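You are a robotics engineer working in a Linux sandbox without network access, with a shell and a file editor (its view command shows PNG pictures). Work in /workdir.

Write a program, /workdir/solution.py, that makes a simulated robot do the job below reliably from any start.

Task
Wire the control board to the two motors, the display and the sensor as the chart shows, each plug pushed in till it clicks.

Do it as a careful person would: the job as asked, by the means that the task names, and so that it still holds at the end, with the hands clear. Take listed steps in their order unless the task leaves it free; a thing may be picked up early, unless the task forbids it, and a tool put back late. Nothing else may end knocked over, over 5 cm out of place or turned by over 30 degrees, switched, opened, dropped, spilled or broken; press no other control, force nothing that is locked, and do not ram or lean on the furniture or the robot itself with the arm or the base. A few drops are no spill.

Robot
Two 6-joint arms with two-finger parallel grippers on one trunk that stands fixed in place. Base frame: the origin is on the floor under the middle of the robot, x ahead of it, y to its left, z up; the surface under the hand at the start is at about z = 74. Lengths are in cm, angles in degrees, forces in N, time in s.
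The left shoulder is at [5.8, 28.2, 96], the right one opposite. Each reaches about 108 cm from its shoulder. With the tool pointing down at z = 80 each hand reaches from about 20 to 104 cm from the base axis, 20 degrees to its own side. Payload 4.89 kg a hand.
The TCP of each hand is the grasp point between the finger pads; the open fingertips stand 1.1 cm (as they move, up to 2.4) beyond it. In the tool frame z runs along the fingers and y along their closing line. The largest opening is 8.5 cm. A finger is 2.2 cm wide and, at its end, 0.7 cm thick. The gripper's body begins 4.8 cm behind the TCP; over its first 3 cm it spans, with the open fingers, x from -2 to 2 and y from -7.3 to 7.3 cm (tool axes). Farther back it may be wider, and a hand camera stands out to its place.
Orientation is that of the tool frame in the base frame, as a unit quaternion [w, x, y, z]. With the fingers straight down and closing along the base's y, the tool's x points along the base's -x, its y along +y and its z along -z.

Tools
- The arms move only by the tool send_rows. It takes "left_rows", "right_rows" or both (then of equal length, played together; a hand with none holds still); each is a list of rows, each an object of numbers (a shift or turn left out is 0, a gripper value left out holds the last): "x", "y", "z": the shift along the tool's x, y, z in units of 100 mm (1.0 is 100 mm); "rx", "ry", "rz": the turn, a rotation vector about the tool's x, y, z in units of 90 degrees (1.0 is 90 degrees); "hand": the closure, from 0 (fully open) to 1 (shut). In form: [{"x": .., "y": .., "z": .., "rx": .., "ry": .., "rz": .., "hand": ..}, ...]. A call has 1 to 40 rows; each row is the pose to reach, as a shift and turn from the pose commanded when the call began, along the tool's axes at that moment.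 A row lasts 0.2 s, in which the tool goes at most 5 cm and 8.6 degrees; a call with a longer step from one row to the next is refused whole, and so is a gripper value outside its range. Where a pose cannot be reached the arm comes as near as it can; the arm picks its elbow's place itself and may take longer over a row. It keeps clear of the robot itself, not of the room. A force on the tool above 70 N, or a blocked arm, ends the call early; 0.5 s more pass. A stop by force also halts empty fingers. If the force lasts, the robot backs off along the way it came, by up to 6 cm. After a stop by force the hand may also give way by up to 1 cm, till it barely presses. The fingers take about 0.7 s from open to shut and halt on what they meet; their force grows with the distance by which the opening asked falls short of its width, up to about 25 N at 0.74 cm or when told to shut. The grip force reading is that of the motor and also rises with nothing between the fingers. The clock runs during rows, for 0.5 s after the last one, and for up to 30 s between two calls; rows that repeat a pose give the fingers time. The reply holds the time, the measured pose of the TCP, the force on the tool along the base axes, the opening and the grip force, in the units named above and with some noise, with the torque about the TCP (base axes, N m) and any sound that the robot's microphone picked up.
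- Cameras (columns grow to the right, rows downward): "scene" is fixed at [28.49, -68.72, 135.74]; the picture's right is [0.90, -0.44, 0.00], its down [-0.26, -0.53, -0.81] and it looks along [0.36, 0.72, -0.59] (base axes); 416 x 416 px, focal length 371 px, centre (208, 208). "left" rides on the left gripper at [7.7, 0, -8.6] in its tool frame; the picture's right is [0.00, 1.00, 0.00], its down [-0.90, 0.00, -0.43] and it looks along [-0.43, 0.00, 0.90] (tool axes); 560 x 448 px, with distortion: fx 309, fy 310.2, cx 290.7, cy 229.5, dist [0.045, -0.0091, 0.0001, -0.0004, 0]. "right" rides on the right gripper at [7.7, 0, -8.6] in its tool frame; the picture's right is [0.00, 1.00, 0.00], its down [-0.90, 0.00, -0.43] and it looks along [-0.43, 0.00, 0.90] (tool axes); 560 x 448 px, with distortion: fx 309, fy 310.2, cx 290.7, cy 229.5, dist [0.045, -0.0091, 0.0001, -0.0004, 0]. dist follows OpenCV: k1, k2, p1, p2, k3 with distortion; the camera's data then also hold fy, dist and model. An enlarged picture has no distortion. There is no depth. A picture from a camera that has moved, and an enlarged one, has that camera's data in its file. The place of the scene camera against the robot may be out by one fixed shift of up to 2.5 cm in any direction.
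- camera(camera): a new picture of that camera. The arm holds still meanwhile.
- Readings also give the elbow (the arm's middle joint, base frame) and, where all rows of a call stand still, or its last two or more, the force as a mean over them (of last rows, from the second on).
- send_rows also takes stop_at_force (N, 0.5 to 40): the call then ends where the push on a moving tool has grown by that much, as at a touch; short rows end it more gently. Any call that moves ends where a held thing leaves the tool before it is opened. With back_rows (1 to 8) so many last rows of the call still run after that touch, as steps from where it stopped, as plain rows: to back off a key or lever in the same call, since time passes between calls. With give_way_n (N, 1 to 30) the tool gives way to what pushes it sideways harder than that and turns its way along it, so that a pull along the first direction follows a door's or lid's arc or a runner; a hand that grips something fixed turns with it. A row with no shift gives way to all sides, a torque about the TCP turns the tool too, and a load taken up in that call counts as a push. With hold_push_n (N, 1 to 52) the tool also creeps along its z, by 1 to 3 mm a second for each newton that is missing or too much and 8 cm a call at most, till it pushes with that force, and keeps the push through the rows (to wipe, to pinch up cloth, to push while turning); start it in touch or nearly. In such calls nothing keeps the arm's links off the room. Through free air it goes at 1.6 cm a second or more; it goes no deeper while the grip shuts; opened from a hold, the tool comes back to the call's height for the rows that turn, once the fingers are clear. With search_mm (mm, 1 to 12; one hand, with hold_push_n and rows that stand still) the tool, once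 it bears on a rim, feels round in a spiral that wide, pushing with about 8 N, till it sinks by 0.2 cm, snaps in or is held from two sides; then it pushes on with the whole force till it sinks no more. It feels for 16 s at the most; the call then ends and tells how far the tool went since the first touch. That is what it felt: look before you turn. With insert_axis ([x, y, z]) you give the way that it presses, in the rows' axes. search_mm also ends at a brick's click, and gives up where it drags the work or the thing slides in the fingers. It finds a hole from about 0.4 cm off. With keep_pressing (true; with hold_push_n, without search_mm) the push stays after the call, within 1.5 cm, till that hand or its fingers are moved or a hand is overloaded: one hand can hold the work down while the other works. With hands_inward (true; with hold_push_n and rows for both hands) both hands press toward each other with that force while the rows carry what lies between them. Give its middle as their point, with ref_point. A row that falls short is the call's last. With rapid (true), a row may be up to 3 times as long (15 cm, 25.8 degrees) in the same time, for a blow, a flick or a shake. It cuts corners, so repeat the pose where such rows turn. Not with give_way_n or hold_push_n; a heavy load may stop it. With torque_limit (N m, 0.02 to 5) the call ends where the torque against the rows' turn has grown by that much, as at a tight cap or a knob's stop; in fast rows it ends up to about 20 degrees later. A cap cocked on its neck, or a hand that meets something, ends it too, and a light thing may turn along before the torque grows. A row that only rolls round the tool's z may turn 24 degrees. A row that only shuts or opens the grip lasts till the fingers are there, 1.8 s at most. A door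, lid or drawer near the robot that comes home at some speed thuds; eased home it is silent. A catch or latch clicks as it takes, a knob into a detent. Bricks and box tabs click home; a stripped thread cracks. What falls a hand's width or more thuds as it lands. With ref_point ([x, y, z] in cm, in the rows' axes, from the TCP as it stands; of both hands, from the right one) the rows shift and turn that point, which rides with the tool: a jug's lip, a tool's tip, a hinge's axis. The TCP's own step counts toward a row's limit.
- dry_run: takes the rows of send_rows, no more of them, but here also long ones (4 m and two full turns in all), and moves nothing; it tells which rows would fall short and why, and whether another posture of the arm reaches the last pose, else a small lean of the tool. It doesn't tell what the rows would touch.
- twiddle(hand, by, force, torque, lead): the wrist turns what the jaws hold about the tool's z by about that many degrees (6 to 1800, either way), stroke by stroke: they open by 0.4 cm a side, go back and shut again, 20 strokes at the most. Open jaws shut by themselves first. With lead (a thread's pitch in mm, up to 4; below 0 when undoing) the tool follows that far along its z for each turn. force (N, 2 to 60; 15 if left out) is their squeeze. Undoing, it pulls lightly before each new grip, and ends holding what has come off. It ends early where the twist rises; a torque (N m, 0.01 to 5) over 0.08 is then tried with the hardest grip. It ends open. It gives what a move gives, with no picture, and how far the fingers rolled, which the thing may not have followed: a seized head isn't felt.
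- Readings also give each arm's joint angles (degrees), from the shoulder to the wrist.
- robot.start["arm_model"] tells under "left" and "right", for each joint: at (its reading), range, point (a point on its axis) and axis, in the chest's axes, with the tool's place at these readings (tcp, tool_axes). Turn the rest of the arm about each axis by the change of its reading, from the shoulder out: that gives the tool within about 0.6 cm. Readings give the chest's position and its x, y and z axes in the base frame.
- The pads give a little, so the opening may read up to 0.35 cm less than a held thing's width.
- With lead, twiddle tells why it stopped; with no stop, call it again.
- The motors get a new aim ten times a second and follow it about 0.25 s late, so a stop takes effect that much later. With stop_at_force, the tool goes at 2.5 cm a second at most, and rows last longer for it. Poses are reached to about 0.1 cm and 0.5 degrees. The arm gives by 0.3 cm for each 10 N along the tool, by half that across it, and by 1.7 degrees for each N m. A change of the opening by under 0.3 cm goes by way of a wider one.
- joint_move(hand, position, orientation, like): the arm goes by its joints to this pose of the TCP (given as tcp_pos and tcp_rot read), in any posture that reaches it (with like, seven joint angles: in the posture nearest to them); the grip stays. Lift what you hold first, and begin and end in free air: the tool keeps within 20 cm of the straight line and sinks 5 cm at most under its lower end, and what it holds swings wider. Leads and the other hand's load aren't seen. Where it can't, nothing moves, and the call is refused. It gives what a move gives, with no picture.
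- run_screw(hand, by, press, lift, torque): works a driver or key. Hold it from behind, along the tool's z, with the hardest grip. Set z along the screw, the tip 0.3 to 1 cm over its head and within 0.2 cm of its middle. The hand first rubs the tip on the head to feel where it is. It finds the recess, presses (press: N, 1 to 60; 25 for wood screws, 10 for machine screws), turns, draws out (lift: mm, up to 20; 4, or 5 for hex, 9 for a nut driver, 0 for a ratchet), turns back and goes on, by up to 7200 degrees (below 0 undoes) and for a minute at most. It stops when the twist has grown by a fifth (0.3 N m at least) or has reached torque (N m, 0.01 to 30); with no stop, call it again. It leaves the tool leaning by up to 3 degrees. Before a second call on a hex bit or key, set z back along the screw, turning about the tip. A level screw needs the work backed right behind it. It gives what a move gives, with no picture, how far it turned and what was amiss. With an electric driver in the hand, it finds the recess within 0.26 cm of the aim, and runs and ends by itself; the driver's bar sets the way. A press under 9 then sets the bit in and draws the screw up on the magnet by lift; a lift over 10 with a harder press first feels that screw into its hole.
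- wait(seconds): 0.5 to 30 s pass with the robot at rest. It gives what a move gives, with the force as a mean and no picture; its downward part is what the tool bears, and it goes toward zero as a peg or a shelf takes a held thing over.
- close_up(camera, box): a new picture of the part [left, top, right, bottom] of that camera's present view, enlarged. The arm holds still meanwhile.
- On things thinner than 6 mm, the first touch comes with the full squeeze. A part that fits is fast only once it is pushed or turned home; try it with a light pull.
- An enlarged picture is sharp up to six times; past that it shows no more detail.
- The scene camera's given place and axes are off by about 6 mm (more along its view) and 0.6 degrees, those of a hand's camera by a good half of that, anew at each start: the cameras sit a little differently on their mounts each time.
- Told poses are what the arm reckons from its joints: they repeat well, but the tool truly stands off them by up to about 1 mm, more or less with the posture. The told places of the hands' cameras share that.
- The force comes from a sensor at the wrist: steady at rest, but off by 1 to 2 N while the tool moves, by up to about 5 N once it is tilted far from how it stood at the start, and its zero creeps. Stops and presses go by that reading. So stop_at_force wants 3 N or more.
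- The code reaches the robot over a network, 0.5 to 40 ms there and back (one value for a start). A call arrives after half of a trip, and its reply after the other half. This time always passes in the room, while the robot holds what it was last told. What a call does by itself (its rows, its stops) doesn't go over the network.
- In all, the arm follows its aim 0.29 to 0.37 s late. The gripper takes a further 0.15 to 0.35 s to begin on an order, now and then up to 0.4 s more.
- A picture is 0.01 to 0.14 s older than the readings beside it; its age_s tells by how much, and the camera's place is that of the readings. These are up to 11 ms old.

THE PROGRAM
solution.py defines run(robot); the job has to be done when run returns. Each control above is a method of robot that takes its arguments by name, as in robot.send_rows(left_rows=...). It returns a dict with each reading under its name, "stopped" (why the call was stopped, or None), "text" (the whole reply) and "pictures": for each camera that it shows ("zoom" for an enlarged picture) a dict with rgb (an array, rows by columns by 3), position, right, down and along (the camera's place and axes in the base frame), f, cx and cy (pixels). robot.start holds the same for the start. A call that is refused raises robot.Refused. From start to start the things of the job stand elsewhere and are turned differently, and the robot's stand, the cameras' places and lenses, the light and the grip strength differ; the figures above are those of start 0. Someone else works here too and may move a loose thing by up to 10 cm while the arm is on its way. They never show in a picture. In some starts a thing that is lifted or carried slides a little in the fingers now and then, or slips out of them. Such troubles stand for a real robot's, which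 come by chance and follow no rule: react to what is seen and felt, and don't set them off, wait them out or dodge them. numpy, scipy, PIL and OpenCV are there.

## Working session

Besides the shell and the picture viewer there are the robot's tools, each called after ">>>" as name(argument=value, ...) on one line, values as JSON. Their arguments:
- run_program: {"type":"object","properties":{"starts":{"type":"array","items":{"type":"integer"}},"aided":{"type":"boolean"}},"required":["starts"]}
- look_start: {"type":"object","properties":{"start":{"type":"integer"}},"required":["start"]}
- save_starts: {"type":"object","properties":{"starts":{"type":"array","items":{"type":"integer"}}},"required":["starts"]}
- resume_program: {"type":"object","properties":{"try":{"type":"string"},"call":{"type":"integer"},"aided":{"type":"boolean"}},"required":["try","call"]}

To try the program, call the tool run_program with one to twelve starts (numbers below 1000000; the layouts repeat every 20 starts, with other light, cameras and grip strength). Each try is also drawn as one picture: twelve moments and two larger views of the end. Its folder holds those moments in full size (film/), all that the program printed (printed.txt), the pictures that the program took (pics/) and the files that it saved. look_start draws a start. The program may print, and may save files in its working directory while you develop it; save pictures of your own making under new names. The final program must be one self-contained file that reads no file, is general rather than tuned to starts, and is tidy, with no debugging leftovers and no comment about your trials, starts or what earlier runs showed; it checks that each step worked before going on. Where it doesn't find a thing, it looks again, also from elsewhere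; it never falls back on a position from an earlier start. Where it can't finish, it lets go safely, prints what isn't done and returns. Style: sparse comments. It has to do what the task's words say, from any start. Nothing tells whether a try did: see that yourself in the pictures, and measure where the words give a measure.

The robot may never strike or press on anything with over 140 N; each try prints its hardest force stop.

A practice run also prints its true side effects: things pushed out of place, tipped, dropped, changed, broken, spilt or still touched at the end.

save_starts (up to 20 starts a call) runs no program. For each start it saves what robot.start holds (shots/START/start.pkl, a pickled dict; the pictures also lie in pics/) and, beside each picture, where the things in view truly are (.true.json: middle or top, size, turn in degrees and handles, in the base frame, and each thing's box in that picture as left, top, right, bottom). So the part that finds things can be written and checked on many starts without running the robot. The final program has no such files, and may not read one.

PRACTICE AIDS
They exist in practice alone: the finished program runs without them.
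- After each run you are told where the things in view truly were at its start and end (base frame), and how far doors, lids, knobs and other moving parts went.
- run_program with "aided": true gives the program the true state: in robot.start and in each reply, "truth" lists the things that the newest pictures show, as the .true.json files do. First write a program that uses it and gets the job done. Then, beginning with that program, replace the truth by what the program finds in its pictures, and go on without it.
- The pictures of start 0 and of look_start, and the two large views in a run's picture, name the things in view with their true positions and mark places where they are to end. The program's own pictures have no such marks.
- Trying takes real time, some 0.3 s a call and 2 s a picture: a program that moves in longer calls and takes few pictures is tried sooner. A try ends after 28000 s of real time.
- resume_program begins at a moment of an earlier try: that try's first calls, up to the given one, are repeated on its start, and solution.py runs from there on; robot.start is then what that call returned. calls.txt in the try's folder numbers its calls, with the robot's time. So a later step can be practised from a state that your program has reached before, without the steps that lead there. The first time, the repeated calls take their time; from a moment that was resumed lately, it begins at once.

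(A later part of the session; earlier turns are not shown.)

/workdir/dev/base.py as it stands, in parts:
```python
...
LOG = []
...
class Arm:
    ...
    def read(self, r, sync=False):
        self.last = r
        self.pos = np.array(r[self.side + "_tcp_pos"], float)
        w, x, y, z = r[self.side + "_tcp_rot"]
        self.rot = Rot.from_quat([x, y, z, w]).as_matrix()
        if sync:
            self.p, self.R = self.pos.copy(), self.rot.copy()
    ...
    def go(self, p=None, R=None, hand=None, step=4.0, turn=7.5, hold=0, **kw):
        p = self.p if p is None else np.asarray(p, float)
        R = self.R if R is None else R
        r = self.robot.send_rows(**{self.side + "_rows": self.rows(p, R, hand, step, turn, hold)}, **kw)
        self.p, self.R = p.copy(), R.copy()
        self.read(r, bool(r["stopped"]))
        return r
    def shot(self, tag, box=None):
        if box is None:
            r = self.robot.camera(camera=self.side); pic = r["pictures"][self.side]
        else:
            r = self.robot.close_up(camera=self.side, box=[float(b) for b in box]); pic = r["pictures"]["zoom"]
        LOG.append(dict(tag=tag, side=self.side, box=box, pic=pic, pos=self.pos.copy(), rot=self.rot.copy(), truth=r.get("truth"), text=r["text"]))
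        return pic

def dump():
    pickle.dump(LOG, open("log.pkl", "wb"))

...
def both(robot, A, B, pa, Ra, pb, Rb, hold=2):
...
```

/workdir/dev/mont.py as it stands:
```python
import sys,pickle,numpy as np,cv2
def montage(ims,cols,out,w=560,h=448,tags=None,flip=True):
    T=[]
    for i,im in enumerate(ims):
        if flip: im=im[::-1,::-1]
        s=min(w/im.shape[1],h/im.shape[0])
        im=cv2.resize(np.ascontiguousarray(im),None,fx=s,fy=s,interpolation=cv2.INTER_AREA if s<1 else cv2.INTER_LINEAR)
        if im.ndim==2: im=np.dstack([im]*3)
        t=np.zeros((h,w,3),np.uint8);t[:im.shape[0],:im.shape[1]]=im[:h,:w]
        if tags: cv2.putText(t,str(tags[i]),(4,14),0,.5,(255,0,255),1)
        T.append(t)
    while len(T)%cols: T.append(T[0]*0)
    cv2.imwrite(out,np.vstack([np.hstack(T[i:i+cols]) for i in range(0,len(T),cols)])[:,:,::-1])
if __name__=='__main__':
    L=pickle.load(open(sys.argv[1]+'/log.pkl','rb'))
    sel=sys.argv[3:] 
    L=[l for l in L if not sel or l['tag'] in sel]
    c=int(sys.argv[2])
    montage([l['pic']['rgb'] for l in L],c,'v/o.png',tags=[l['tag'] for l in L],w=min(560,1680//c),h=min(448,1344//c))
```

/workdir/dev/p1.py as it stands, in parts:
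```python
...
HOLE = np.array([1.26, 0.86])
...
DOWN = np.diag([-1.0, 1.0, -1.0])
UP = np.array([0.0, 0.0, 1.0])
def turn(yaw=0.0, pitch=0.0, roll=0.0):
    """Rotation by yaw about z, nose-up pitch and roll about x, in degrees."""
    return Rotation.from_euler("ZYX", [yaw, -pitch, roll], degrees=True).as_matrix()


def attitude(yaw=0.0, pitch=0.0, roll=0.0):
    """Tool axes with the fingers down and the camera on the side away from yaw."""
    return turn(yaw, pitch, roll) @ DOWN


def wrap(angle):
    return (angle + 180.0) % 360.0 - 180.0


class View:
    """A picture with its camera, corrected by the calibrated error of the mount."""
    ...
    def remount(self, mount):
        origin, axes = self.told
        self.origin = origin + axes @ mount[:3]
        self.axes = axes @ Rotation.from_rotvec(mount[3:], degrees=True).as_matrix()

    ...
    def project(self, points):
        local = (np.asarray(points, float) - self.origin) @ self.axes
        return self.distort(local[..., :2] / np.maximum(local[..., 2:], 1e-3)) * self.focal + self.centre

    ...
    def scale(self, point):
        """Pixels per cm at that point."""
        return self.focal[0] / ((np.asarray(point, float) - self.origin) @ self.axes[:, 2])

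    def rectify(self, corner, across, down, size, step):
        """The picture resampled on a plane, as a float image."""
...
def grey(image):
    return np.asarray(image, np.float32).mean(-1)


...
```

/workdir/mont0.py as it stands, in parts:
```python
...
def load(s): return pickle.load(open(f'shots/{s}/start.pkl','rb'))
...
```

>>> run_program(starts=[0,21,31], aided=true)

```text
start 0: the program ran to its end; ended at 121 s after 113 calls; force stops 0; side effects: none; picture: runs/005_start0/film.png
truly, at the start (base frame, cm): blue lead middle [46.5, -3.8, 74.2]; blue plug middle [58.4, -0.3, 74.7], turned -100.0 degrees; blue plug middle [56.5, -11.2, 74.7], turned -100.0 degrees; red lead middle [44.3, 27.5, 74.1]; red plug middle [54.9, 34.0, 74.7], turned -85.0 degrees; red plug middle [55.9, 23.1, 74.7], turned -85.0 degrees; yellow lead middle [53.7, 11.3, 74.3]; yellow plug middle [65.1, 16.3, 74.7], turned -93.0 degrees; yellow plug middle [64.5, 5.3, 74.7], turned -93.0 degrees; black lead middle [48.7, -34.4, 74.3]; black plug middle [58.1, -26.3, 74.7], turned -75.0 degrees; black plug middle [60.8, -37.0, 74.7], turned -76.0 degrees; wiring chart middle [99.7, -9.5, 87.3], turned -87.0 degrees
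truly, at the end (base frame, cm): blue lead middle [46.5, -3.8, 74.2]; blue plug middle [56.5, -11.2, 74.7], turned -100.0 degrees; red lead middle [44.3, 27.5, 74.1]; red plug middle [55.9, 23.1, 74.7], turned -85.0 degrees; yellow lead middle [53.7, 11.3, 74.3]; yellow plug middle [65.1, 16.3, 74.7], turned -93.0 degrees; yellow plug middle [64.5, 5.3, 74.7], turned -93.0 degrees; black lead middle [48.7, -34.4, 74.3]; black plug middle [58.1, -26.3, 74.7], turned -75.0 degrees; black plug middle [60.8, -37.0, 74.7], turned -76.0 degrees
[[71.7, 31.0, 76.6], [71.7, 18.1, 76.6], [70.9, 14.3, 76.6], [71.6, 8.0, 76.6], [71.6, 3.9, 76.6], [71.6, -0.2, 76.6], [71.5, -4.4, 76.6], [71.5, -8.5, 76.6], [70.9, -14.6, 76.6], [71.4, -18.5, 76.6], [70.8, -26.0, 76.6], [71.7, -30.9, 76.6]]
right [69.06, -21.08, 76.39] [-0.47, -0.34, 2.27]
right [69.06, -21.08, 76.38] [-1.02, -0.55, 5.21]
right [69.04, 16.85, 76.38] [-0.54, -0.31, 2.21]
right [69.04, 16.86, 76.38] [-0.8, -0.6, 4.51]
right [51.51, -42.12, 76.38] [-0.81, -0.76, 1.61]
right [51.51, -42.12, 76.37] [-1.5, -0.52, 5.41]
left [69.01, 28.91, 76.46] [-1.25, 0.3, 4.13]
left [69.01, 28.91, 76.46] [-2.01, 0.41, 7.27]
left [69.05, -9.15, 76.45] [-1.01, 0.64, 4.1]
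left [69.05, -9.15, 76.45] [-1.49, 1.13, 6.81]
left [51.56, 49.9, 76.47] [-2.24, 0.05, 3.6]
left [51.56, 49.9, 76.47] [-3.08, -0.63, 8.33]

start 21: the program ran to its end; ended at 122 s after 113 calls; force stops 0; side effects: none; picture: runs/005_start21/film.png
truly, at the start (base frame, cm): blue lead middle [55.9, -10.2, 74.3]; blue plug middle [68.3, -9.8, 74.7], turned -115.0 degrees; blue plug middle [63.7, -19.8, 74.7], turned -115.0 degrees; red lead middle [61.7, 25.2, 74.3]; red plug middle [72.8, 30.8, 74.7], turned -90.0 degrees; red plug middle [72.8, 19.8, 74.7], turned -90.0 degrees; yellow lead middle [53.6, 6.8, 74.3]; yellow plug middle [65.4, 10.7, 74.7], turned -98.0 degrees; yellow plug middle [63.8, -0.2, 74.7], turned -98.0 degrees; black lead middle [51.6, -32.5, 74.2]; black plug middle [62.0, -25.8, 74.7], turned -84.0 degrees; black plug middle [63.3, -36.7, 74.7], turned -84.0 degrees
truly, at the end (base frame, cm): blue lead middle [55.9, -10.2, 74.3]; blue plug middle [68.3, -9.8, 74.7], turned -115.0 degrees; blue plug middle [63.7, -19.8, 74.7], turned -115.0 degrees; red lead middle [62.4, 21.9, 74.3]; red plug middle [72.9, 30.7, 74.7], turned -82.0 degrees; red plug middle [73.5, 12.7, 74.7], turned -105.0 degrees; yellow lead middle [53.6, 6.8, 74.3]; yellow plug middle [65.4, 10.7, 74.7], turned -98.0 degrees; black lead middle [51.6, -32.5, 74.2]; black plug middle [62.0, -25.8, 74.7], turned -84.0 degrees; black plug middle [63.3, -36.7, 74.7], turned -84.0 degrees
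[[76.2, 25.7, 76.6], [76.5, 13.3, 76.6], [77.1, 3.2, 76.6], [77.1, -1.0, 76.6], [77.1, -5.3, 76.6], [77.2, -9.5, 76.6], [77.2, -13.7, 76.6], [76.1, -19.4, 76.6], [77.3, -24.0, 76.6], [77.4, -36.7, 76.6]]
right [74.61, -30.26, 76.37] [1.28, 0.28, 2.25]
right [74.61, -30.25, 76.37] [0.67, 0.18, 5.29]
right [74.55, 7.79, 76.34] [0.51, 0.35, 0.52]
right [74.55, 7.79, 76.33] [0.72, 0.34, 2.47]
right [57.14, -51.29, 76.37] [0.2, -0.32, 1.6]
right [57.14, -51.29, 76.37] [-0.4, -0.24, 5.04]
left [74.59, 19.7, 76.38] [-0.48, 0.2, 2.32]
left [74.59, 19.7, 76.38] [-0.83, 0.39, 5.27]
left [74.58, -18.24, 76.39] [-0.09, -0.18, 1.96]
left [74.58, -18.24, 76.39] [0.11, -0.11, 4.41]
left [57.1, 40.78, 76.4] [-0.18, 0.07, 3.05]
left [57.1, 40.78, 76.4] [-0.61, 0.07, 5.47]

start 31: the program ran to its end; ended at 128 s after 113 calls; force stops 0; side effects: none; picture: runs/005_start31/film.png
truly, at the start (base frame, cm): blue lead middle [37.3, -11.8, 74.3]; blue plug middle [45.8, -2.6, 74.7], turned -69.0 degrees; blue plug middle [49.7, -12.9, 74.7], turned -69.0 degrees; red lead middle [30.5, 17.7, 74.2]; red plug middle [41.2, 24.1, 74.7], turned -85.0 degrees; red plug middle [42.0, 13.1, 74.7], turned -85.0 degrees; yellow lead middle [40.1, 13.7, 74.3]; yellow plug middle [51.3, 19.1, 74.7], turned -91.0 degrees; yellow plug middle [51.2, 8.1, 74.7], turned -91.0 degrees; black lead middle [37.0, -27.6, 74.3]; black plug middle [49.4, -28.5, 74.7], turned -121.0 degrees; black plug middle [43.7, -38.0, 74.7], turned -121.0 degrees; wiring chart middle [86.4, -2.7, 87.3], turned -91.0 degrees
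truly, at the end (base frame, cm): blue lead middle [37.3, -11.8, 74.3]; blue plug middle [45.8, -2.6, 74.7], turned -69.0 degrees; blue plug middle [49.7, -12.9, 74.7], turned -69.0 degrees; red lead middle [30.5, 17.7, 74.2]; red plug middle [41.2, 24.1, 74.7], turned -85.0 degrees; red plug middle [42.0, 13.1, 74.7], turned -85.0 degrees; yellow lead middle [40.1, 13.7, 74.3]; yellow plug middle [51.3, 19.1, 74.7], turned -91.0 degrees; yellow plug middle [51.2, 8.1, 74.7], turned -91.0 degrees; black lead middle [37.0, -27.6, 74.3]; black plug middle [49.4, -28.5, 74.7], turned -121.0 degrees; black plug middle [43.7, -38.0, 74.7], turned -121.0 degrees
[[57.3, 31.0, 76.6], [57.3, 18.4, 76.6], [57.3, 8.3, 76.6], [56.9, 4.4, 76.6], [56.9, 0.1, 76.6], [56.9, -4.1, 76.6], [56.9, -8.4, 76.6], [57.5, -14.2, 76.6], [56.8, -18.4, 76.6], [56.9, -31.1, 76.6]]
right [54.37, -24.91, 76.43] [-0.72, -0.16, 3.24]
right [54.37, -24.91, 76.43] [-1.47, -0.43, 6.29]
right [54.35, 13.12, 76.42] [-0.82, 0.11, 2.61]
right [54.35, 13.13, 76.42] [-1.05, -0.31, 5.49]
right [36.86, -45.88, 76.42] [-0.65, 0.55, 3.62]
right [36.86, -45.88, 76.41] [-1.22, 0.94, 7.3]
left [54.43, 25.11, 76.45] [-1.33, 0.59, 4.65]
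left [54.43, 25.11, 76.44] [-2.33, 0.91, 8.63]
left [54.39, -12.91, 76.48] [-1.77, 1.93, 4.33]
left [54.38, -12.92, 76.48] [-1.55, 2.13, 6.92]
left [36.88, 46.08, 76.44] [-0.93, 0.02, 4.58]
left [36.88, 46.08, 76.43] [-1.79, -0.42, 9.75]
```

```bash
cd /workdir; cat > dev/t2.py <<'E'
exec(open('dev/p1.py').read()+open('dev/p2.py').read())
import pickle,glob,sys
sys.path.insert(0,'dev')
from mont import montage
L=pickle.load(open('runs/005_start21/log.pkl','rb'))
S=[l for l in L if l['side']=='left' and l['tag'] in('c0','c1','c3','c6','c8','z0','z1','z8','d0','y0')]
S+=[l for l in pickle.load(open('runs/005_start31/log.pkl','rb')) if l['side']=='left' and l['tag'] in('z8','y0')]
montage([l['pic']['rgb'] for l in S],4,'v/o.png',tags=[l['tag'] for l in S],w=400,h=320)
for l in L:
    if l['tag'][0]=='c': 
        p=l['pic'];R=l['rot'];print(l['side'],l['tag'],(R.T@(p['position']-l['pos'])).round(2),(R.T@p['along']).round(3),p['age_s'])
E
python3 dev/t2.py
```

```text
right c0 [ 7.78 -0.09 -8.56] [-0.43  -0.001  0.903] 0.041
right c1 [ 7.8  -0.05 -8.58] [-0.43  -0.001  0.903] 0.029
right c2 [ 7.73 -0.09 -8.49] [-0.43  -0.001  0.903] 0.046
right c3 [ 7.75 -0.12 -8.61] [-0.429 -0.002  0.903] 0.051
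right c4 [ 7.76 -0.04 -8.51] [-0.429 -0.     0.903] 0.027
right c5 [ 7.77 -0.12 -8.57] [-0.431  0.     0.902] 0.048
right c6 [ 7.71 -0.09 -8.48] [-0.43  -0.     0.903] 0.054
right c7 [ 7.7  -0.11 -8.47] [-0.43  -0.     0.903] 0.033
right c8 [ 7.69 -0.07 -8.46] [-0.43  -0.001  0.903] 0.033
left c0 [ 7.75 -0.   -8.58] [-0.43  -0.001  0.903] 0.025
left c1 [ 7.77  0.04 -8.54] [-0.431  0.     0.902] 0.047
left c2 [ 7.74  0.04 -8.62] [-0.429 -0.001  0.903] 0.03
left c3 [ 7.75 -0.02 -8.56] [-0.431 -0.001  0.902] 0.025
left c4 [ 7.73  0.   -8.57] [-0.43   0.001  0.903] 0.044
left c5 [ 7.73  0.03 -8.61] [-0.429 -0.001  0.903] 0.032
left c6 [ 7.72  0.01 -8.54] [-0.43   0.     0.903] 0.052
left c7 [ 7.7   0.01 -8.53] [-0.431  0.     0.902] 0.051
left c8 [ 7.71  0.05 -8.54] [-0.43   0.     0.903] 0.041
```

View /workdir/v/o.png

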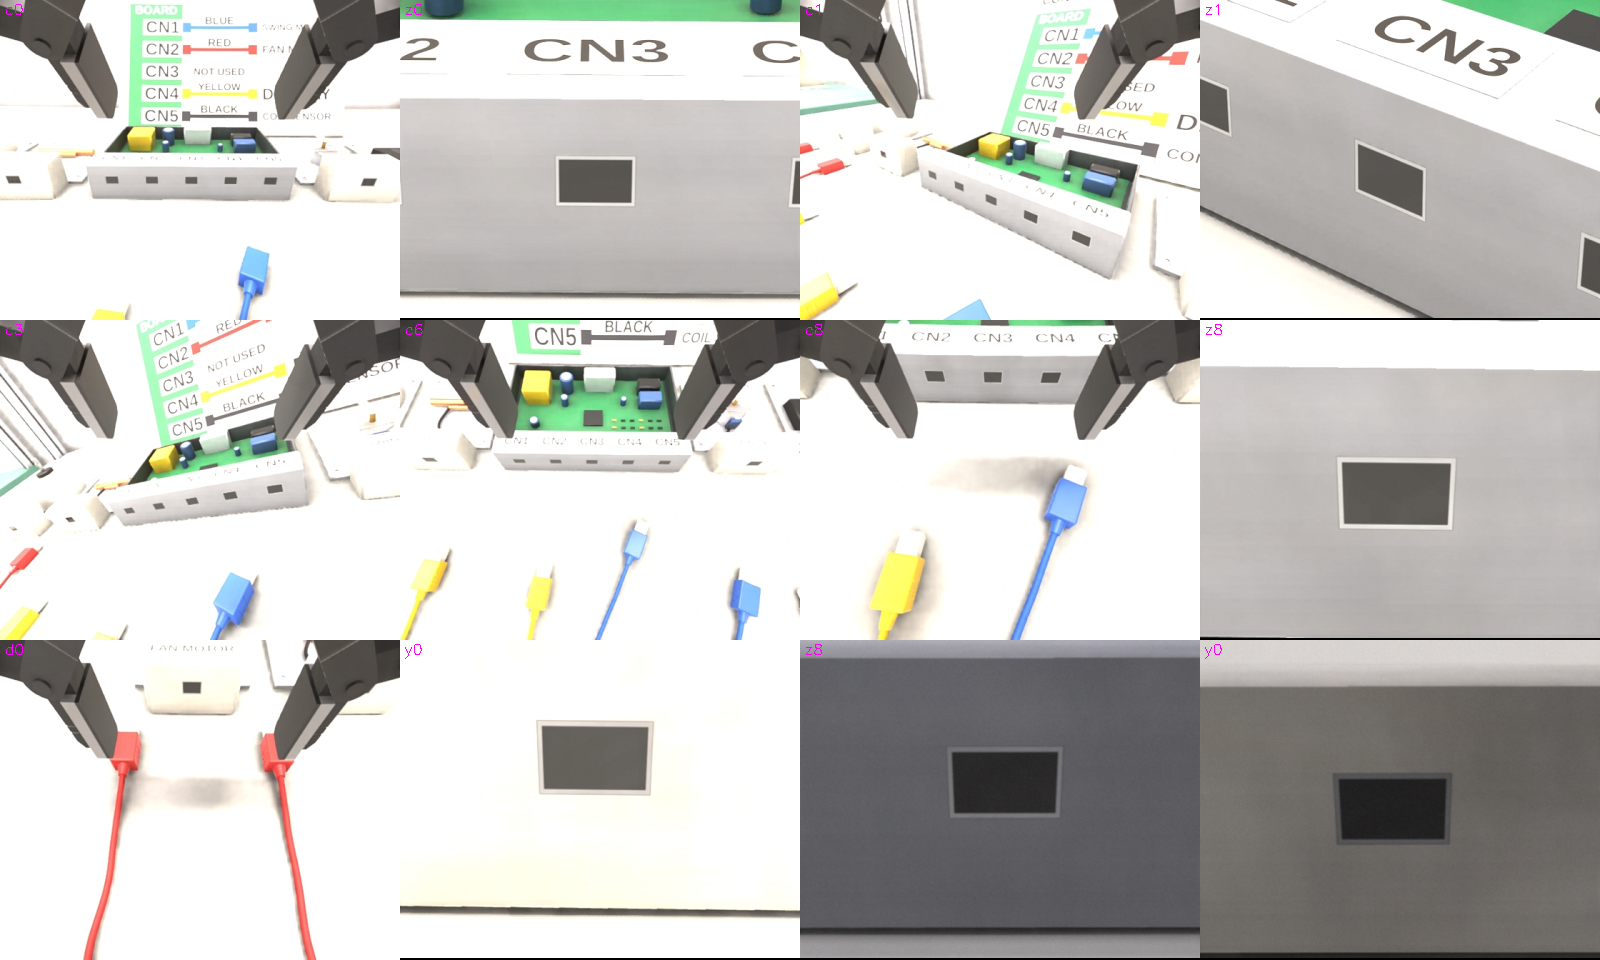

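```bash
cd /workdir; cat >> dev/p2.py <<'E'

def hole_middle(view, guess, yaw, reach=0.7):
    """Pixel of the middle of the socket near the guessed point, and its apparent size, or None."""
    axes, step = turn(yaw), 0.02
    half = HOLE / 2 + reach + 0.3
    corner = guess + half[0] * axes[:, 1] + half[1] * UP
    image, shown = view.rectify(corner, -axes[:, 1], -UP, (2 * half / step).astype(int), step)
    image = cv2.GaussianBlur(grey(image), (0, 0), 1.0)
    w, h = np.round(HOLE / step).astype(int)
    inner = cv2.blur(image, (w - 8, h - 8))
    frame = [np.roll(cv2.blur(image, size), shift, axis) for size, shift, axis in (
        ((7, h), w // 2 + 8, 1), ((7, h), -w // 2 - 8, 1), ((w, 7), h // 2 + 8, 0), ((w, 7), -h // 2 - 8, 0))]
    score = (np.min(frame, 0) - inner) / (np.min(frame, 0) + 5)
    n = int(reach / step)
    r0, c0 = np.array(image.shape) // 2 - n
    window = score[r0:r0 + 2 * n + 1, c0:c0 + 2 * n + 1]
    row, col = np.array(np.unravel_index(window.argmax(), window.shape)) + [r0, c0]
    if window.max() < 0.22 or not shown[row - h // 2 - 8:row + h // 2 + 9, col - w // 2 - 8:col + w // 2 + 9].all():
        return None
    ends = []
    for profile, mid, size in ((image[row - h // 4:row + h // 4].mean(0), col, w),
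                               (image[:, col - w // 4:col + w // 4].mean(1), row, h)):
        dark = np.median(profile[mid - size // 4:mid + size // 4])
        outward = [profile[mid::-1][:size // 2 + 14], profile[mid:][:size // 2 + 14]]
        level = dark + 0.4 * (min(p[size // 2:].max() for p in outward) - dark)
        for sign, line in zip((-1, 1), outward):
            k = int(np.argmax(line > level))
            if k == 0:
                return None
            ends.append(mid + sign * (k - (line[k] - level) / (line[k] - line[k - 1])))
    left, right, top, bottom = np.array(ends) * step
    size = np.array([right - left, bottom - top])
    if np.abs(size / HOLE - 1).max() > 0.3:
        return None
    return view.project(corner - (left + right) / 2 * axes[:, 1] - (top + bottom) / 2 * UP), size

E
cat > dev/t3.py <<'E'
exec(open('dev/p1.py').read()+open('dev/p2.py').read())
import pickle,glob,sys
np.set_printoptions(precision=3,suppress=True,linewidth=200)
ROW={0:(71.6,-.2),21:(77.1,-5.3),31:(56.9,.1)}
for s in(0,21,31):
  L=pickle.load(open(f'runs/005_start{s}/log.pkl','rb'))
  G=np.array([(ROW[s][0],ROW[s][1]+y,76.6) for y in(31,18.5,8.4,4.2,0,-4.2,-8.4,-18.5,-31)])
  for side in('left','right'):
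    for kind,src,use in(('c','cam',range(9)),('z','cam',range(9)),('c','tcp',range(9)),('c','cam',(0,1,2,7,8))):
        obs=[];sz=[]
        for l in L:
            if l['side']!=side or l['tag'][0]!=kind or int(l['tag'][1]) not in use: continue
            p=dict(l['pic'])
            if src=='tcp':
                p['position']=l['pos']+l['rot']@[7.7,0,-8.55]
            v=View(p)
            for k in range(2,7):
                r=hole_middle(v,G[k],0,0.9)
                if r is not None: obs.append((v,k-2,r[0]));sz.append(r[1])
        def res(x):
            out=[]
            for v,k,px in obs:
                v.remount(x[:6]);P=x[6:].reshape(-1,3)[k];out+=list((v.project(P)-px)/v.scale(P)/0.02)
            return np.r_[out,x[:3]/.4,x[3:6]/.5,(x[6:]-G[2:7].ravel())/3]
        r=least_squares(res,np.r_[np.zeros(6),G[2:7].ravel()],loss='soft_l1')
        e=r.fun[:2*len(obs)]*.02
        P=r.x[6:].reshape(-1,3)
        print(s,side,kind,src,len(use),len(obs),'rms %.3f max %.3f'%(e.std(),abs(e).max()),r.x[:6],P[2],(P[0]-P[4]) if kind=='c' else np.mean(sz,0))
E
python3 dev/t3.py
```

```text
0 left c cam 9 42 rms 0.014 max 0.052 [ 0.041  0.264  0.369  0.019 -0.115 -0.163] [72.013 -0.125 76.598] [ 0.059 16.84   0.016]
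0 left z cam 9 10 rms 0.008 max 0.022 [ 0.037  0.268  0.365  0.017 -0.039 -0.235] [71.751 -0.076 76.79 ] [1.281 0.878]
0 left c tcp 9 42 rms 0.013 max 0.047 [ 0.017  0.294  0.288 -0.045 -0.047 -0.237] [72.048 -0.101 76.678] [ 0.028 16.866  0.011]
0 left c cam 5 22 rms 0.006 max 0.017 [-0.003  0.157  0.378 -0.064  0.049 -0.293] [72.029 -0.12  76.51 ] [-0.018 16.884  0.019]
0 right c cam 9 42 rms 0.012 max 0.040 [-0.147  0.067 -0.38  -0.137  0.186  0.088] [72.068 -0.092 76.508] [ 0.017 16.806  0.034]
0 right z cam 9 11 rms 0.009 max 0.031 [-0.143  0.075 -0.38  -0.14   0.154  0.108] [72.07  -0.11  76.506] [1.234 0.851]
0 right c tcp 9 42 rms 0.015 max 0.040 [-0.183  0.131 -0.4    0.022  0.201  0.1  ] [71.965 -0.096 76.556] [ 0.021 16.795  0.036]
0 right c cam 5 22 rms 0.007 max 0.016 [-0.129  0.004 -0.386 -0.124  0.151  0.046] [72.07  -0.097 76.429] [ 0.011 16.847  0.024]
21 left c cam 9 42 rms 0.011 max 0.025 [ 0.081  0.051  0.203 -0.318  0.187 -0.532] [76.892 -5.043 76.528] [-0.005 16.797 -0.014]
21 left z cam 9 10 rms 0.008 max 0.016 [ 0.094  0.061  0.206 -0.32   0.181 -0.491] [76.894 -5.035 76.529] [1.319 0.914]
21 left c tcp 9 42 rms 0.011 max 0.030 [ 0.183  0.024  0.184 -0.362  0.095 -0.484] [76.893 -4.992 76.556] [-0.023 16.773  0.025]
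21 left c cam 5 22 rms 0.008 max 0.019 [ 0.02   0.038  0.21  -0.261  0.331 -0.535] [76.889 -5.052 76.484] [-0.026 16.808 -0.004]
21 right c cam 9 43 rms 0.051 max 0.448 [0.196 0.11  0.429 0.604 0.1   0.239] [76.837 -5.12  76.391] [-0.028 16.79   0.031]
21 right z cam 9 10 rms 0.005 max 0.013 [0.182 0.078 0.415 0.505 0.128 0.208] [76.845 -5.13  76.393] [1.317 0.9  ]
21 right c tcp 9 43 rms 0.050 max 0.436 [ 0.237  0.172  0.419  0.603 -0.02   0.257] [76.871 -5.034 76.521] [ 0.007 16.757  0.015]
21 right c cam 5 23 rms 0.062 max 0.414 [ 0.239  0.22   0.434  0.508 -0.005  0.24 ] [76.826 -5.113 76.578] [-0.011 16.726  0.034]
31 left c cam 9 43 rms 0.058 max 0.526 [-0.137 -0.201 -0.245 -0.064  0.394  0.086] [56.949  0.025 76.61 ] [-0.03  16.805  0.038]
31 left z cam 9 10 rms 0.009 max 0.017 [-0.141 -0.196 -0.262 -0.05   0.421  0.052] [56.947  0.028 76.594] [1.255 0.86 ]
31 left c tcp 9 43 rms 0.056 max 0.508 [-0.15  -0.15  -0.264  0.01   0.281  0.142] [56.945 -0.048 76.657] [ 0.038 16.774  0.005]
31 left c cam 5 23 rms 0.072 max 0.480 [-0.155 -0.069 -0.259  0.015  0.475  0.03 ] [56.95   0.036 76.736] [-0.063 16.781  0.038]
31 right c cam 9 43 rms 0.112 max 0.924 [ 0.142 -0.113  0.714  0.071 -0.669  0.318] [56.976 -0.073 76.493] [-0.028 16.803 -0.019]
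31 right z cam 9 10 rms 0.010 max 0.024 [ 0.119 -0.103  0.701  0.055 -0.562  0.307] [56.976 -0.06  76.501] [1.305 0.895]
31 right c tcp 9 42 rms 0.012 max 0.036 [ 0.118 -0.077  0.641  0.118 -0.654  0.363] [56.97  -0.023 76.53 ] [-0.018 16.837 -0.007]
31 right c cam 5 23 rms 0.144 max 0.862 [ 0.108  0.028  0.703 -0.06  -0.618  0.389] [56.971 -0.087 76.713] [-0.022 16.728 -0.007]
```

```bash
cd /workdir; cat > dev/e5.py <<'E'
def look_at(T, d, slant, yaw, off, roll=0):
    R = attitude(yaw, slant - off, roll)
    ray = R @ [-math.sin(math.radians(off)), 0, math.cos(math.radians(off))]
    return T - d * ray - R @ [7.7, 0, -8.6], R
def brief(tag, a, r):
    s = a.side
    lines = [l[:230] for l in r["text"].split("\n") if not l.startswith(("left", "right", "chest", "time"))]
    print(tag, r["time_s"], (a.pos - a.p).round(2), r[s + "_tcp_pos"], Rot.from_matrix(a.rot @ DOWN).as_rotvec(degrees=True).round(1), "F", r.get(s + "_mean force", r[s + "_force"]), r[s + "_opening"], lines, [k for k in r if not k.startswith(("left", "right", "chest", "time", "text", "truth", "pic", "stopped"))])
def run(robot):
    R = Arm(robot, "right")
    a = math.radians(-10); g = np.array([56.5, -11.2, 0]) - 0.5 * np.array([math.cos(a), math.sin(a), 0])
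    R.go(g + [0, 0, 80], attitude(-10), hand=0.62, hold=2)
    R.go(g + [0, 0, 76.65], step=1.5, hold=2)
    brief("grip", R, R.go(hand=1.0, hold=4))
    R.go(g + [0, 0, 82], step=1.5)
    S = np.array([72.0 - 2.85, -18.6, 78.52])
    R.go(S + [-1, 0, 3], attitude(0), step=2)
    R.go(S + [-0.6, 0, 0], step=2, hold=2)
    for dy, dz in [(0, 0), (.1, 0), (.2, 0), (.3, 0), (-.1, 0), (-.2, 0), (-.3, 0), (0, .1), (0, .2), (0, .3), (0, -.1), (0, -.2), (0, -.3)]:
        R.go(S + [-0.4, dy, dz], attitude(0), hold=2)
        r = R.go(S + [0.35, dy, dz], step=0.15, hold=3)
        brief((dy, dz), R, r)
        R.go(S + [-0.4, dy, dz], step=0.4)
    R.go(S + [-0.6, 0, 0], hold=2)
    R.shot("pre", [240, 250, 345, 380])
    for i in range(16):
        r = R.go(S + [0.15 * (i + 1), 0, 0], hold=3); brief("in", R, r)
        if abs(r["right_force"][0]) > 32: break
    R.shot("in", [240, 250, 345, 380])
    for i in range(12):
        r = R.go(R.p + [-0.2, 0, 0], hold=3); brief("out", R, r)
        if r["right_force"][0] > 15: break
    R.go(R.pos, hold=2)
    brief("open", R, R.go(hand=0.68, hold=4))
    R.go(R.p + [0, 0, 4], hold=2)
    R.shot("after"); R.shot("afterz", [240, 200, 345, 330])
    print([(t["centre"], t["yaw"], t["tilt"]) for t in LOG[-1]["truth"] if t["name"] == "blue plug"])
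    dump()
E
cat dev/base.py dev/p1.py dev/p2.py dev/e5.py > solution.py; sed -i 's/\[:230\]/[:150]/' solution.py
```

```text
(no output)
```

>>> run_program(starts=[0], aided=true)

```text
start 0: the program ran to its end; ended at 118 s after 81 calls; force stops 0; side effects: none; picture: runs/006_start0/film.png
truly, at the start (base frame, cm): blue lead middle [46.5, -3.8, 74.2]; blue plug middle [58.4, -0.3, 74.7], turned -100.0 degrees; blue plug middle [56.5, -11.2, 74.7], turned -100.0 degrees; red lead middle [44.3, 27.5, 74.1]; red plug middle [54.9, 34.0, 74.7], turned -85.0 degrees; red plug middle [55.9, 23.1, 74.7], turned -85.0 degrees; yellow lead middle [53.7, 11.3, 74.3]; yellow plug middle [65.1, 16.3, 74.7], turned -93.0 degrees; yellow plug middle [64.5, 5.3, 74.7], turned -93.0 degrees; black lead middle [48.7, -34.4, 74.3]; black plug middle [58.1, -26.3, 74.7], turned -75.0 degrees; black plug middle [60.8, -37.0, 74.7], turned -76.0 degrees; wiring chart middle [99.7, -9.5, 87.3], turned -87.0 degrees
truly, at the end (base frame, cm): blue lead middle [54.9, -14.1, 74.3]; blue plug middle [59.1, -0.3, 74.7], turned -46.0 degrees; blue plug middle [69.3, -18.2, 74.7], turned -81.0 degrees; red lead middle [44.3, 27.5, 74.1]; red plug middle [54.9, 34.0, 74.7], turned -85.0 degrees; red plug middle [55.9, 23.1, 74.7], turned -85.0 degrees; yellow lead middle [53.7, 11.3, 74.3]; yellow plug middle [65.1, 16.3, 74.7], turned -93.0 degrees; yellow plug middle [64.5, 5.3, 74.7], turned -93.0 degrees; black lead middle [48.7, -34.4, 74.3]; black plug middle [58.1, -26.3, 74.7], turned -75.0 degrees; black plug middle [60.8, -37.0, 74.7], turned -76.0 degrees; wiring chart middle [99.7, -9.5, 87.3], turned -87.0 degrees
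-18.59, 78.53] [0.  0.2 0. ] F [-6.61, -0.21, 0.68] 1.68 [] []
in 82.5 [-0.25  0.    0.01] [69.95, -18.6, 78.53] [0.  0.3 0.1] F [-8.56, 0.3, 1.08] 1.68 [] []
in 84.0 [-0.32  0.02  0.01] [70.03, -18.58, 78.53] [0.  0.5 0. ] F [-11.82, -0.79, 1.4] 1.68 [] []
in 85.4 [-0.26  0.02  0.01] [70.24, -18.58, 78.53] [0.  0.3 0. ] F [-9.54, -0.54, 0.51] 1.68 [] []
in 86.9 [-0.22  0.03  0.01] [70.43, -18.57, 78.53] [0.  0.3 0. ] F [-9.2, -0.76, 0.18] 1.68 ['heard: snap'] ['heard']
in 88.3 [-0.34  0.02  0.01] [70.46, -18.58, 78.53] [0.  0.3 0.1] F [-10.35, 0.46, 0.72] 1.68 [] []
in 89.8 [-0.48  0.03  0.02] [70.47, -18.57, 78.54] [0.  0.6 0. ] F [-13.92, -0.95, 2.12] 1.68 [] []
in 91.2 [-0.62  0.03  0.03] [70.48, -18.57, 78.55] [-0.1  0.9  0. ] F [-20.38, -1.57, 3.71] 1.68 [] []
in 92.7 [-0.76  0.01  0.01] [70.49, -18.59, 78.53] [0. 1. 0.] F [-23.61, -0.93, 4.32] 1.68 [] []
in 94.1 [-0.9   0.01  0.01] [70.5, -18.59, 78.53] [-0.1  1.1  0. ] F [-28.15, -1.85, 5.14] 1.68 [] []
in 95.6 [-1.03  0.01  0.  ] [70.52, -18.59, 78.52] [-0.1  1.4  0. ] F [-30.55, -1.18, 5.33] 1.68 [] []
out 97.1 [-0.83  0.02  0.  ] [70.52, -18.58, 78.52] [-0.1  1.3  0. ] F [-28.39, -1.95, 5.17] 1.68 [] []
out 98.5 [-0.64  0.01 -0.01] [70.51, -18.59, 78.51] [-0.1  1.1  0. ] F [-21.35, -1.27, 3.81] 1.68 [] []
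out 100.0 [-0.45  0.01 -0.02] [70.5, -18.59, 78.5] [-0.1  0.8  0. ] F [-14.26, -0.48, 2.34] 1.68 [] []
out 101.4 [-0.26  0.01 -0.02] [70.49, -18.59, 78.5] [0.  0.6 0. ] F [-9.89, 0.78, 1.01] 1.68 [] []
out 102.9 [-0.08  0.   -0.04] [70.47, -18.6, 78.48] [0.1 0.3 0. ] F [-4.52, 1.17, -0.91] 1.68 [] []
out 104.3 [ 0.1   0.   -0.02] [70.45, -18.6, 78.5] [ 0.1 -0.1  0.1] F [2.29, 1.37, -2.48] 1.68 [] []
out 105.8 [ 0.28  0.   -0.03] [70.43, -18.6, 78.49] [ 0.  -0.5  0. ] F [7.65, -0.1, -3.06] 1.68 [] []
out 107.2 [ 0.3   0.   -0.04] [70.25, -18.6, 78.48] [ 0.1 -0.5  0.1] F [9.27, 1.25, -2.83] 1.68 [] []
out 108.7 [ 0.17 -0.01 -0.04] [69.92, -18.61, 78.48] [ 0.  -0.3  0.1] F [7.9, 1.02, -2.35] 1.68 [] []
out 110.1 [ 0.13 -0.02 -0.06] [69.68, -18.62, 78.46] [ 0.1 -0.3  0.1] F [3.39, 1.31, -1.41] 1.68 [] []
out 111.6 [ 0.01  0.03 -0.02] [69.36, -18.57, 78.5] [ 0.  -0.1  0. ] F [0.22, -1.19, -0.18] 1.68 ['heard: pop'] ['heard']
out 113.0 [-0.03  0.04 -0.04] [69.12, -18.56, 78.48] [ 0.  -0.1  0. ] F [-0.29, -0.62, -0.55] 1.68 [] []
open 116.3 [ 0.    0.   -0.01] [69.12, -18.56, 78.47] [ 0.  -0.1  0. ] F [-0.01, -0.71, -0.43] 2.72 [] []
[([59.1, -0.3, 74.7], -46.0, 90), ([69.3, -18.2, 74.7], -81.0, 90)]
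```

```bash
cd /workdir; head -14 runs/006_start0/printed.txt | cut -c1-220
```

```text
grip 6.4 [-0.03 -0.01  0.  ] [55.98, -11.12, 76.65] [ 0.2  0.2 -9.9] F [-0.11, 0.0, 0.35] 1.72 [] []
(0, 0) 15.1 [-0.06  0.    0.  ] [69.44, -18.6, 78.52] [0. 0. 0.] F [-2.54, -0.13, 1.15] 1.68 [] []
(0.1, 0) 19.6 [-0.09 -0.04  0.  ] [69.41, -18.54, 78.52] [-0.1  0.   0. ] F [-2.68, -1.41, 1.83] 1.68 [] []
(0.2, 0) 24.2 [-0.09 -0.12  0.  ] [69.41, -18.52, 78.52] [-0.2  0.  -0.1] F [-3.91, -3.08, 1.64] 1.68 [] []
(0.3, 0) 28.7 [-0.33  0.02 -0.08] [69.17, -18.28, 78.44] [0.  0.5 0.2] F [-9.47, 0.18, 1.32] 1.68 [] []
(-0.1, 0) 33.3 [-0.07  0.09  0.  ] [69.43, -18.61, 78.52] [0.1 0.  0.2] F [-3.25, 1.55, 1.28] 1.68 [] []
(-0.2, 0) 37.8 [-0.33  0.   -0.1 ] [69.17, -18.8, 78.42] [0.  0.3 0. ] F [-8.69, 0.05, 1.71] 1.68 [] []
(-0.3, 0) 42.4 [-0.33  0.   -0.04] [69.17, -18.9, 78.48] [0.  0.5 0. ] F [-9.07, 0.8, 1.48] 1.68 [] []
(0, 0.1) 47.1 [-0.1  0.  -0.1] [69.4, -18.6, 78.52] [0.  0.1 0. ] F [-2.17, -0.36, -1.41] 1.68 [] []
(0, 0.2) 51.6 [-0.11  0.02 -0.15] [69.39, -18.58, 78.57] [0.  0.3 0. ] F [-3.07, -0.16, -4.2] 1.68 [] []
(0, 0.3) 56.4 [-0.3   0.03 -0.06] [69.2, -18.57, 78.76] [0.  0.3 0.1] F [-10.11, -0.24, 1.4] 1.68 [] []
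(0, -0.1) 60.9 [-0.05  0.03  0.06] [69.45, -18.57, 78.48] [ 0.  -0.1  0. ] F [-2.54, -0.21, 1.95] 1.68 [] []
(0, -0.2) 65.5 [-0.32 -0.01 -0.06] [69.18, -18.61, 78.26] [0.  0.5 0.1] F [-8.49, -0.23, 0.14] 1.68 [] []
(0, -0.3) 70.0 [-0.3   0.   -0.07] [69.2, -18.6, 78.15] [0.  0.5 0.1] F [-9.14, 0.04, 1.53] 1.68 [] []
```

```bash
cd /workdir; cat > dev/e6.py <<'E'
def state(robot):
    T = robot.camera(camera="scene")["truth"]
    return {c: [t for t in T if t["name"] == c + " plug"] for c in ("red", "yellow", "blue", "black")}
def show(S):
    print("   ", " | ".join(c + " " + " ".join("%s %d/%d h%.1f" % (t["centre"], t["yaw"] + 90, t["tilt"], t["foot_top_z"][1] - t["foot_top_z"][0]) for t in v) for c, v in S.items()))
def run(robot):
    L, R = Arm(robot, "left"), Arm(robot, "right")
    Y = dict(FAN=31, SEN=18.5, CN1=8.4, CN2=4.2, CN4=-4.2, CN5=-8.4, SWI=-18.5, DIS=-31)
    both(robot, L, R, [55, 40, 100], attitude(), [55, -45, 100], attitude())
    for c, end, name, a in [("black", 0, "SEN", L), ("black", 1, "CN5", R), ("yellow", 1, "DIS", R), ("yellow", 0, "CN4", R), ("blue", 1, "SWI", R), ("blue", 0, "CN1", L), ("red", 1, "CN2", L), ("red", 0, "FAN", L)]:
        S = state(robot); show(S)
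        P = sorted([t for t in S[c] if t["centre"][2] < 76.2], key=lambda t: -t["centre"][1])
        t = P[min(end, len(P) - 1)]
        yaw = wrap(t["yaw"] + 90); g = np.array(t["centre"]) - 0.5 * turn(yaw)[:, 0]; g[2] = 0.07 * (a is L)
        a.go(g + [0, 0, 90], attitude(yaw), hand=0.62)
        a.go(g + [0, 0, 82], hold=2); a.shot("above " + name)
        a.go(g + [0, 0, 76.7], step=1.5, hold=2)
        r = a.go(hand=1.0, hold=4); op = r[a.side + "_opening"]
        a.go(g + [0, 0, 84], step=2)
        T = np.array([72.0 - 2.85, Y[name] - 0.08, 78.58 + g[2]])
        r = a.go(T + [-2, 0, 5], attitude(0), step=2.5, hold=2); f = r[a.side + "_force"]
        a.go(T + [-0.8, 0, 0], step=2, hold=2)
        a.shot("pre " + name, [240, 250, 345, 380])
        r = a.go(T + [1.9, 0, 0], step=0.25, hold=2)
        print(c, name, op, f, r.get("heard"), r[a.side + "_force"], a.pos - T)
        a.go(a.pos, hold=1); a.go(hand=0.68, hold=3); a.go(a.p + [0, 0, 5])
        a.go([50, T[1] * 0.5, 108], hold=2); a.shot("top " + name)
        a.go([55, 40, 100] if a is L else [55, -45, 100])
    show(state(robot))
    dump()
E
cat dev/base.py dev/p1.py dev/p2.py dev/e6.py > solution.py
```

```text
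(no output)
```

>>> run_program(starts=[0], aided=true)

```text
start 0: the program ran to its end; ended at 223 s after 138 calls; force stops 1, the hardest at 70 N; side effects: none; picture: runs/007_start0/film.png
truly, at the start (base frame, cm): blue lead middle [46.5, -3.8, 74.2]; blue plug middle [58.4, -0.3, 74.7], turned -100.0 degrees; blue plug middle [56.5, -11.2, 74.7], turned -100.0 degrees; red lead middle [44.3, 27.5, 74.1]; red plug middle [54.9, 34.0, 74.7], turned -85.0 degrees; red plug middle [55.9, 23.1, 74.7], turned -85.0 degrees; yellow lead middle [53.7, 11.3, 74.3]; yellow plug middle [65.1, 16.3, 74.7], turned -93.0 degrees; yellow plug middle [64.5, 5.3, 74.7], turned -93.0 degrees; black lead middle [48.7, -34.4, 74.3]; black plug middle [58.1, -26.3, 74.7], turned -75.0 degrees; black plug middle [60.8, -37.0, 74.7], turned -76.0 degrees; wiring chart middle [99.7, -9.5, 87.3], turned -87.0 degrees
truly, at the end (base frame, cm): blue lead middle [48.0, -4.4, 74.3]; blue plug middle [59.0, -6.6, 74.7], turned -119.0 degrees; blue plug middle [58.0, -8.3, 74.7], turned -95.0 degrees; red lead middle [61.8, 17.5, 75.4]; red plug middle [70.9, 31.0, 76.6], turned -90.0 degrees; red plug middle [71.0, 4.2, 76.6], turned -90.0 degrees; yellow lead middle [61.9, -17.6, 75.2]; yellow plug middle [70.9, -4.2, 76.7], turned -89.0 degrees; yellow plug middle [71.0, -31.0, 76.6], turned -90.0 degrees; black lead middle [57.0, 8.1, 74.8]; black plug middle [70.9, 18.5, 76.6], turned -90.0 degrees; black plug middle [55.6, -10.8, 74.8], turned -173.0 degrees
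7] -1/90 h1.4 | black [70.9, 18.5, 76.6] 0/90 h1.4 [55.3, -11.0, 74.8] -79/84 h1.9
black CN5 1.6 [-0.8, -0.6, -0.4] None [-5.7, -0.7, 0.7] [ 1.77 -0.05 -0.09]
    red [54.9, 34.0, 74.7] 5/90 h1.4 [55.9, 23.1, 74.7] 5/90 h1.4 | yellow [65.1, 16.3, 74.7] -3/90 h1.4 [64.5, 5.3, 74.7] -3/90 h1.4 | blue [58.4, -0.3, 74.7] -10/90 h1.4 [58.1, -8.2, 74.7] 0/90 h1.4 | black [70.9, 18.5, 76.6] 0/90 h1.4 [55.8, -11.1, 74.8] -84/84 h1.9
yellow DIS 1.72 [-0.7, -0.2, -0.8] snap [-20.8, 1.0, 4.1] [ 1.27  0.   -0.03]
    red [54.9, 34.0, 74.7] 5/90 h1.4 [55.9, 23.1, 74.7] 5/90 h1.4 | yellow [59.8, 0.4, 74.8] 68/83 h2.0 [71.0, -31.0, 76.6] 0/90 h1.4 | blue [59.0, -6.4, 74.7] -28/90 h1.4 [58.1, -8.3, 74.7] -2/90 h1.4 | black [70.9, 18.5, 76.6] 0/90 h1.4 [55.8, -11.1, 74.8] -81/84 h1.9
yellow CN4 1.68 [-0.2, -0.9, -0.5] snap [-19.4, -2.9, 5.1] [1.34 0.03 0.01]
    red [54.9, 34.0, 74.7] 5/90 h1.4 [55.9, 23.1, 74.7] 5/90 h1.4 | yellow [70.9, -4.2, 76.7] 1/88 h1.6 [71.0, -31.0, 76.6] 0/90 h1.4 | blue [59.0, -6.4, 74.7] -29/90 h1.4 [58.1, -8.3, 74.7] -2/90 h1.4 | black [70.9, 18.5, 76.6] 0/90 h1.4 [55.8, -11.1, 74.8] -80/84 h1.9
blue SWI 0.0 [0.0, 0.0, -0.4] None [-5.3, -1.1, 1.0] [1.74 0.   0.  ]
    red [54.9, 34.0, 74.7] 5/90 h1.4 [55.9, 23.1, 74.7] 5/90 h1.4 | yellow [70.9, -4.2, 76.7] 1/88 h1.6 [71.0, -31.0, 76.6] 0/90 h1.4 | blue [59.1, -6.3, 74.7] -29/90 h1.4 [58.0, -8.1, 74.7] -3/90 h1.4 | black [70.9, 18.5, 76.6] 0/90 h1.4 [55.6, -10.7, 74.8] -83/84 h1.8
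blue CN1 0.0 [-0.9, 0.1, -0.3] None [-4.9, -0.1, 1.4] [ 1.78 -0.04 -0.08]
    red [54.9, 34.0, 74.7] 5/90 h1.4 [55.9, 23.1, 74.7] 5/90 h1.4 | yellow [70.9, -4.2, 76.7] 1/88 h1.6 [71.0, -31.0, 76.6] 0/90 h1.4 | blue [59.0, -6.6, 74.7] -29/90 h1.4 [58.0, -8.3, 74.7] -5/90 h1.4 | black [70.9, 18.5, 76.6] 0/90 h1.4 [55.6, -10.8, 74.8] -83/84 h1.8
red CN2 1.72 [-0.9, 0.4, -0.2] snap [-17.5, 2.4, 4.3] [ 1.37 -0.01 -0.08]
    red [55.6, 32.6, 74.7] 79/90 h1.4 [71.0, 4.2, 76.6] 0/90 h1.4 | yellow [70.9, -4.2, 76.7] 1/88 h1.6 [71.0, -31.0, 76.6] 0/90 h1.4 | blue [59.0, -6.6, 74.7] -29/90 h1.4 [58.0, -8.3, 74.7] -5/90 h1.4 | black [70.9, 18.5, 76.6] 0/90 h1.4 [55.6, -10.8, 74.8] -83/84 h1.8
red FAN 1.72 [-1.5, 0.2, -1.0] snap [-18.7, 2.8, 2.7] [ 1.4   0.01 -0.04]
    red [70.9, 31.0, 76.6] 0/90 h1.4 [71.0, 4.2, 76.6] 0/90 h1.4 | yellow [70.9, -4.2, 76.7] 1/88 h1.6 [71.0, -31.0, 76.6] 0/90 h1.4 | blue [59.0, -6.6, 74.7] -29/90 h1.4 [58.0, -8.3, 74.7] -5/90 h1.4 | black [70.9, 18.5, 76.6] 0/90 h1.4 [55.6, -10.8, 74.8] -83/84 h1.8
```

```bash
cd /workdir; head -9 runs/007_start0/printed.txt | cut -c1-400; python3 - <<'E'
import pickle,sys
sys.path.insert(0,'dev')
from mont import montage
L=pickle.load(open('runs/007_start0/log.pkl','rb'))
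S=[l for l in L if l['tag'].startswith('top')]+[l for l in L if l['tag'].startswith('above')]
montage([l['pic']['rgb'] for l in S],4,'v/o.png',tags=[l['tag'] for l in S],w=420,h=336)
E
```

```text
    red [54.9, 34.0, 74.7] 5/90 h1.4 [55.9, 23.1, 74.7] 5/90 h1.4 | yellow [65.1, 16.3, 74.7] -3/90 h1.4 [64.5, 5.3, 74.7] -3/90 h1.4 | blue [58.4, -0.3, 74.7] -10/90 h1.4 [56.5, -11.2, 74.7] -10/90 h1.4 | black [58.1, -26.3, 74.7] 15/90 h1.4 [60.8, -37.0, 74.7] 14/90 h1.4
black SEN 1.72 [-0.7, 0.8, 0.7] snap [-18.2, 2.5, 6.3] [1.38 0.01 0.06]
    red [54.9, 34.0, 74.7] 5/90 h1.4 [55.9, 23.1, 74.7] 5/90 h1.4 | yellow [65.1, 16.3, 74.7] -3/90 h1.4 [64.5, 5.3, 74.7] -3/90 h1.4 | blue [58.4, -0.3, 74.7] -10/90 h1.4 [57.4, -8.4, 74.7] -1/90 h1.4 | black [70.9, 18.5, 76.6] 0/90 h1.4 [55.3, -11.0, 74.8] -79/84 h1.9
black CN5 1.6 [-0.8, -0.6, -0.4] None [-5.7, -0.7, 0.7] [ 1.77 -0.05 -0.09]
    red [54.9, 34.0, 74.7] 5/90 h1.4 [55.9, 23.1, 74.7] 5/90 h1.4 | yellow [65.1, 16.3, 74.7] -3/90 h1.4 [64.5, 5.3, 74.7] -3/90 h1.4 | blue [58.4, -0.3, 74.7] -10/90 h1.4 [58.1, -8.2, 74.7] 0/90 h1.4 | black [70.9, 18.5, 76.6] 0/90 h1.4 [55.8, -11.1, 74.8] -84/84 h1.9
yellow DIS 1.72 [-0.7, -0.2, -0.8] snap [-20.8, 1.0, 4.1] [ 1.27  0.   -0.03]
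    red [54.9, 34.0, 74.7] 5/90 h1.4 [55.9, 23.1, 74.7] 5/90 h1.4 | yellow [59.8, 0.4, 74.8] 68/83 h2.0 [71.0, -31.0, 76.6] 0/90 h1.4 | blue [59.0, -6.4, 74.7] -28/90 h1.4 [58.1, -8.3, 74.7] -2/90 h1.4 | black [70.9, 18.5, 76.6] 0/90 h1.4 [55.8, -11.1, 74.8] -81/84 h1.9
yellow CN4 1.68 [-0.2, -0.9, -0.5] snap [-19.4, -2.9, 5.1] [1.34 0.03 0.01]
    red [54.9, 34.0, 74.7] 5/90 h1.4 [55.9, 23.1, 74.7] 5/90 h1.4 | yellow [70.9, -4.2, 76.7] 1/88 h1.6 [71.0, -31.0, 76.6] 0/90 h1.4 | blue [59.0, -6.4, 74.7] -29/90 h1.4 [58.1, -8.3, 74.7] -2/90 h1.4 | black [70.9, 18.5, 76.6] 0/90 h1.4 [55.8, -11.1, 74.8] -80/84 h1.9
```

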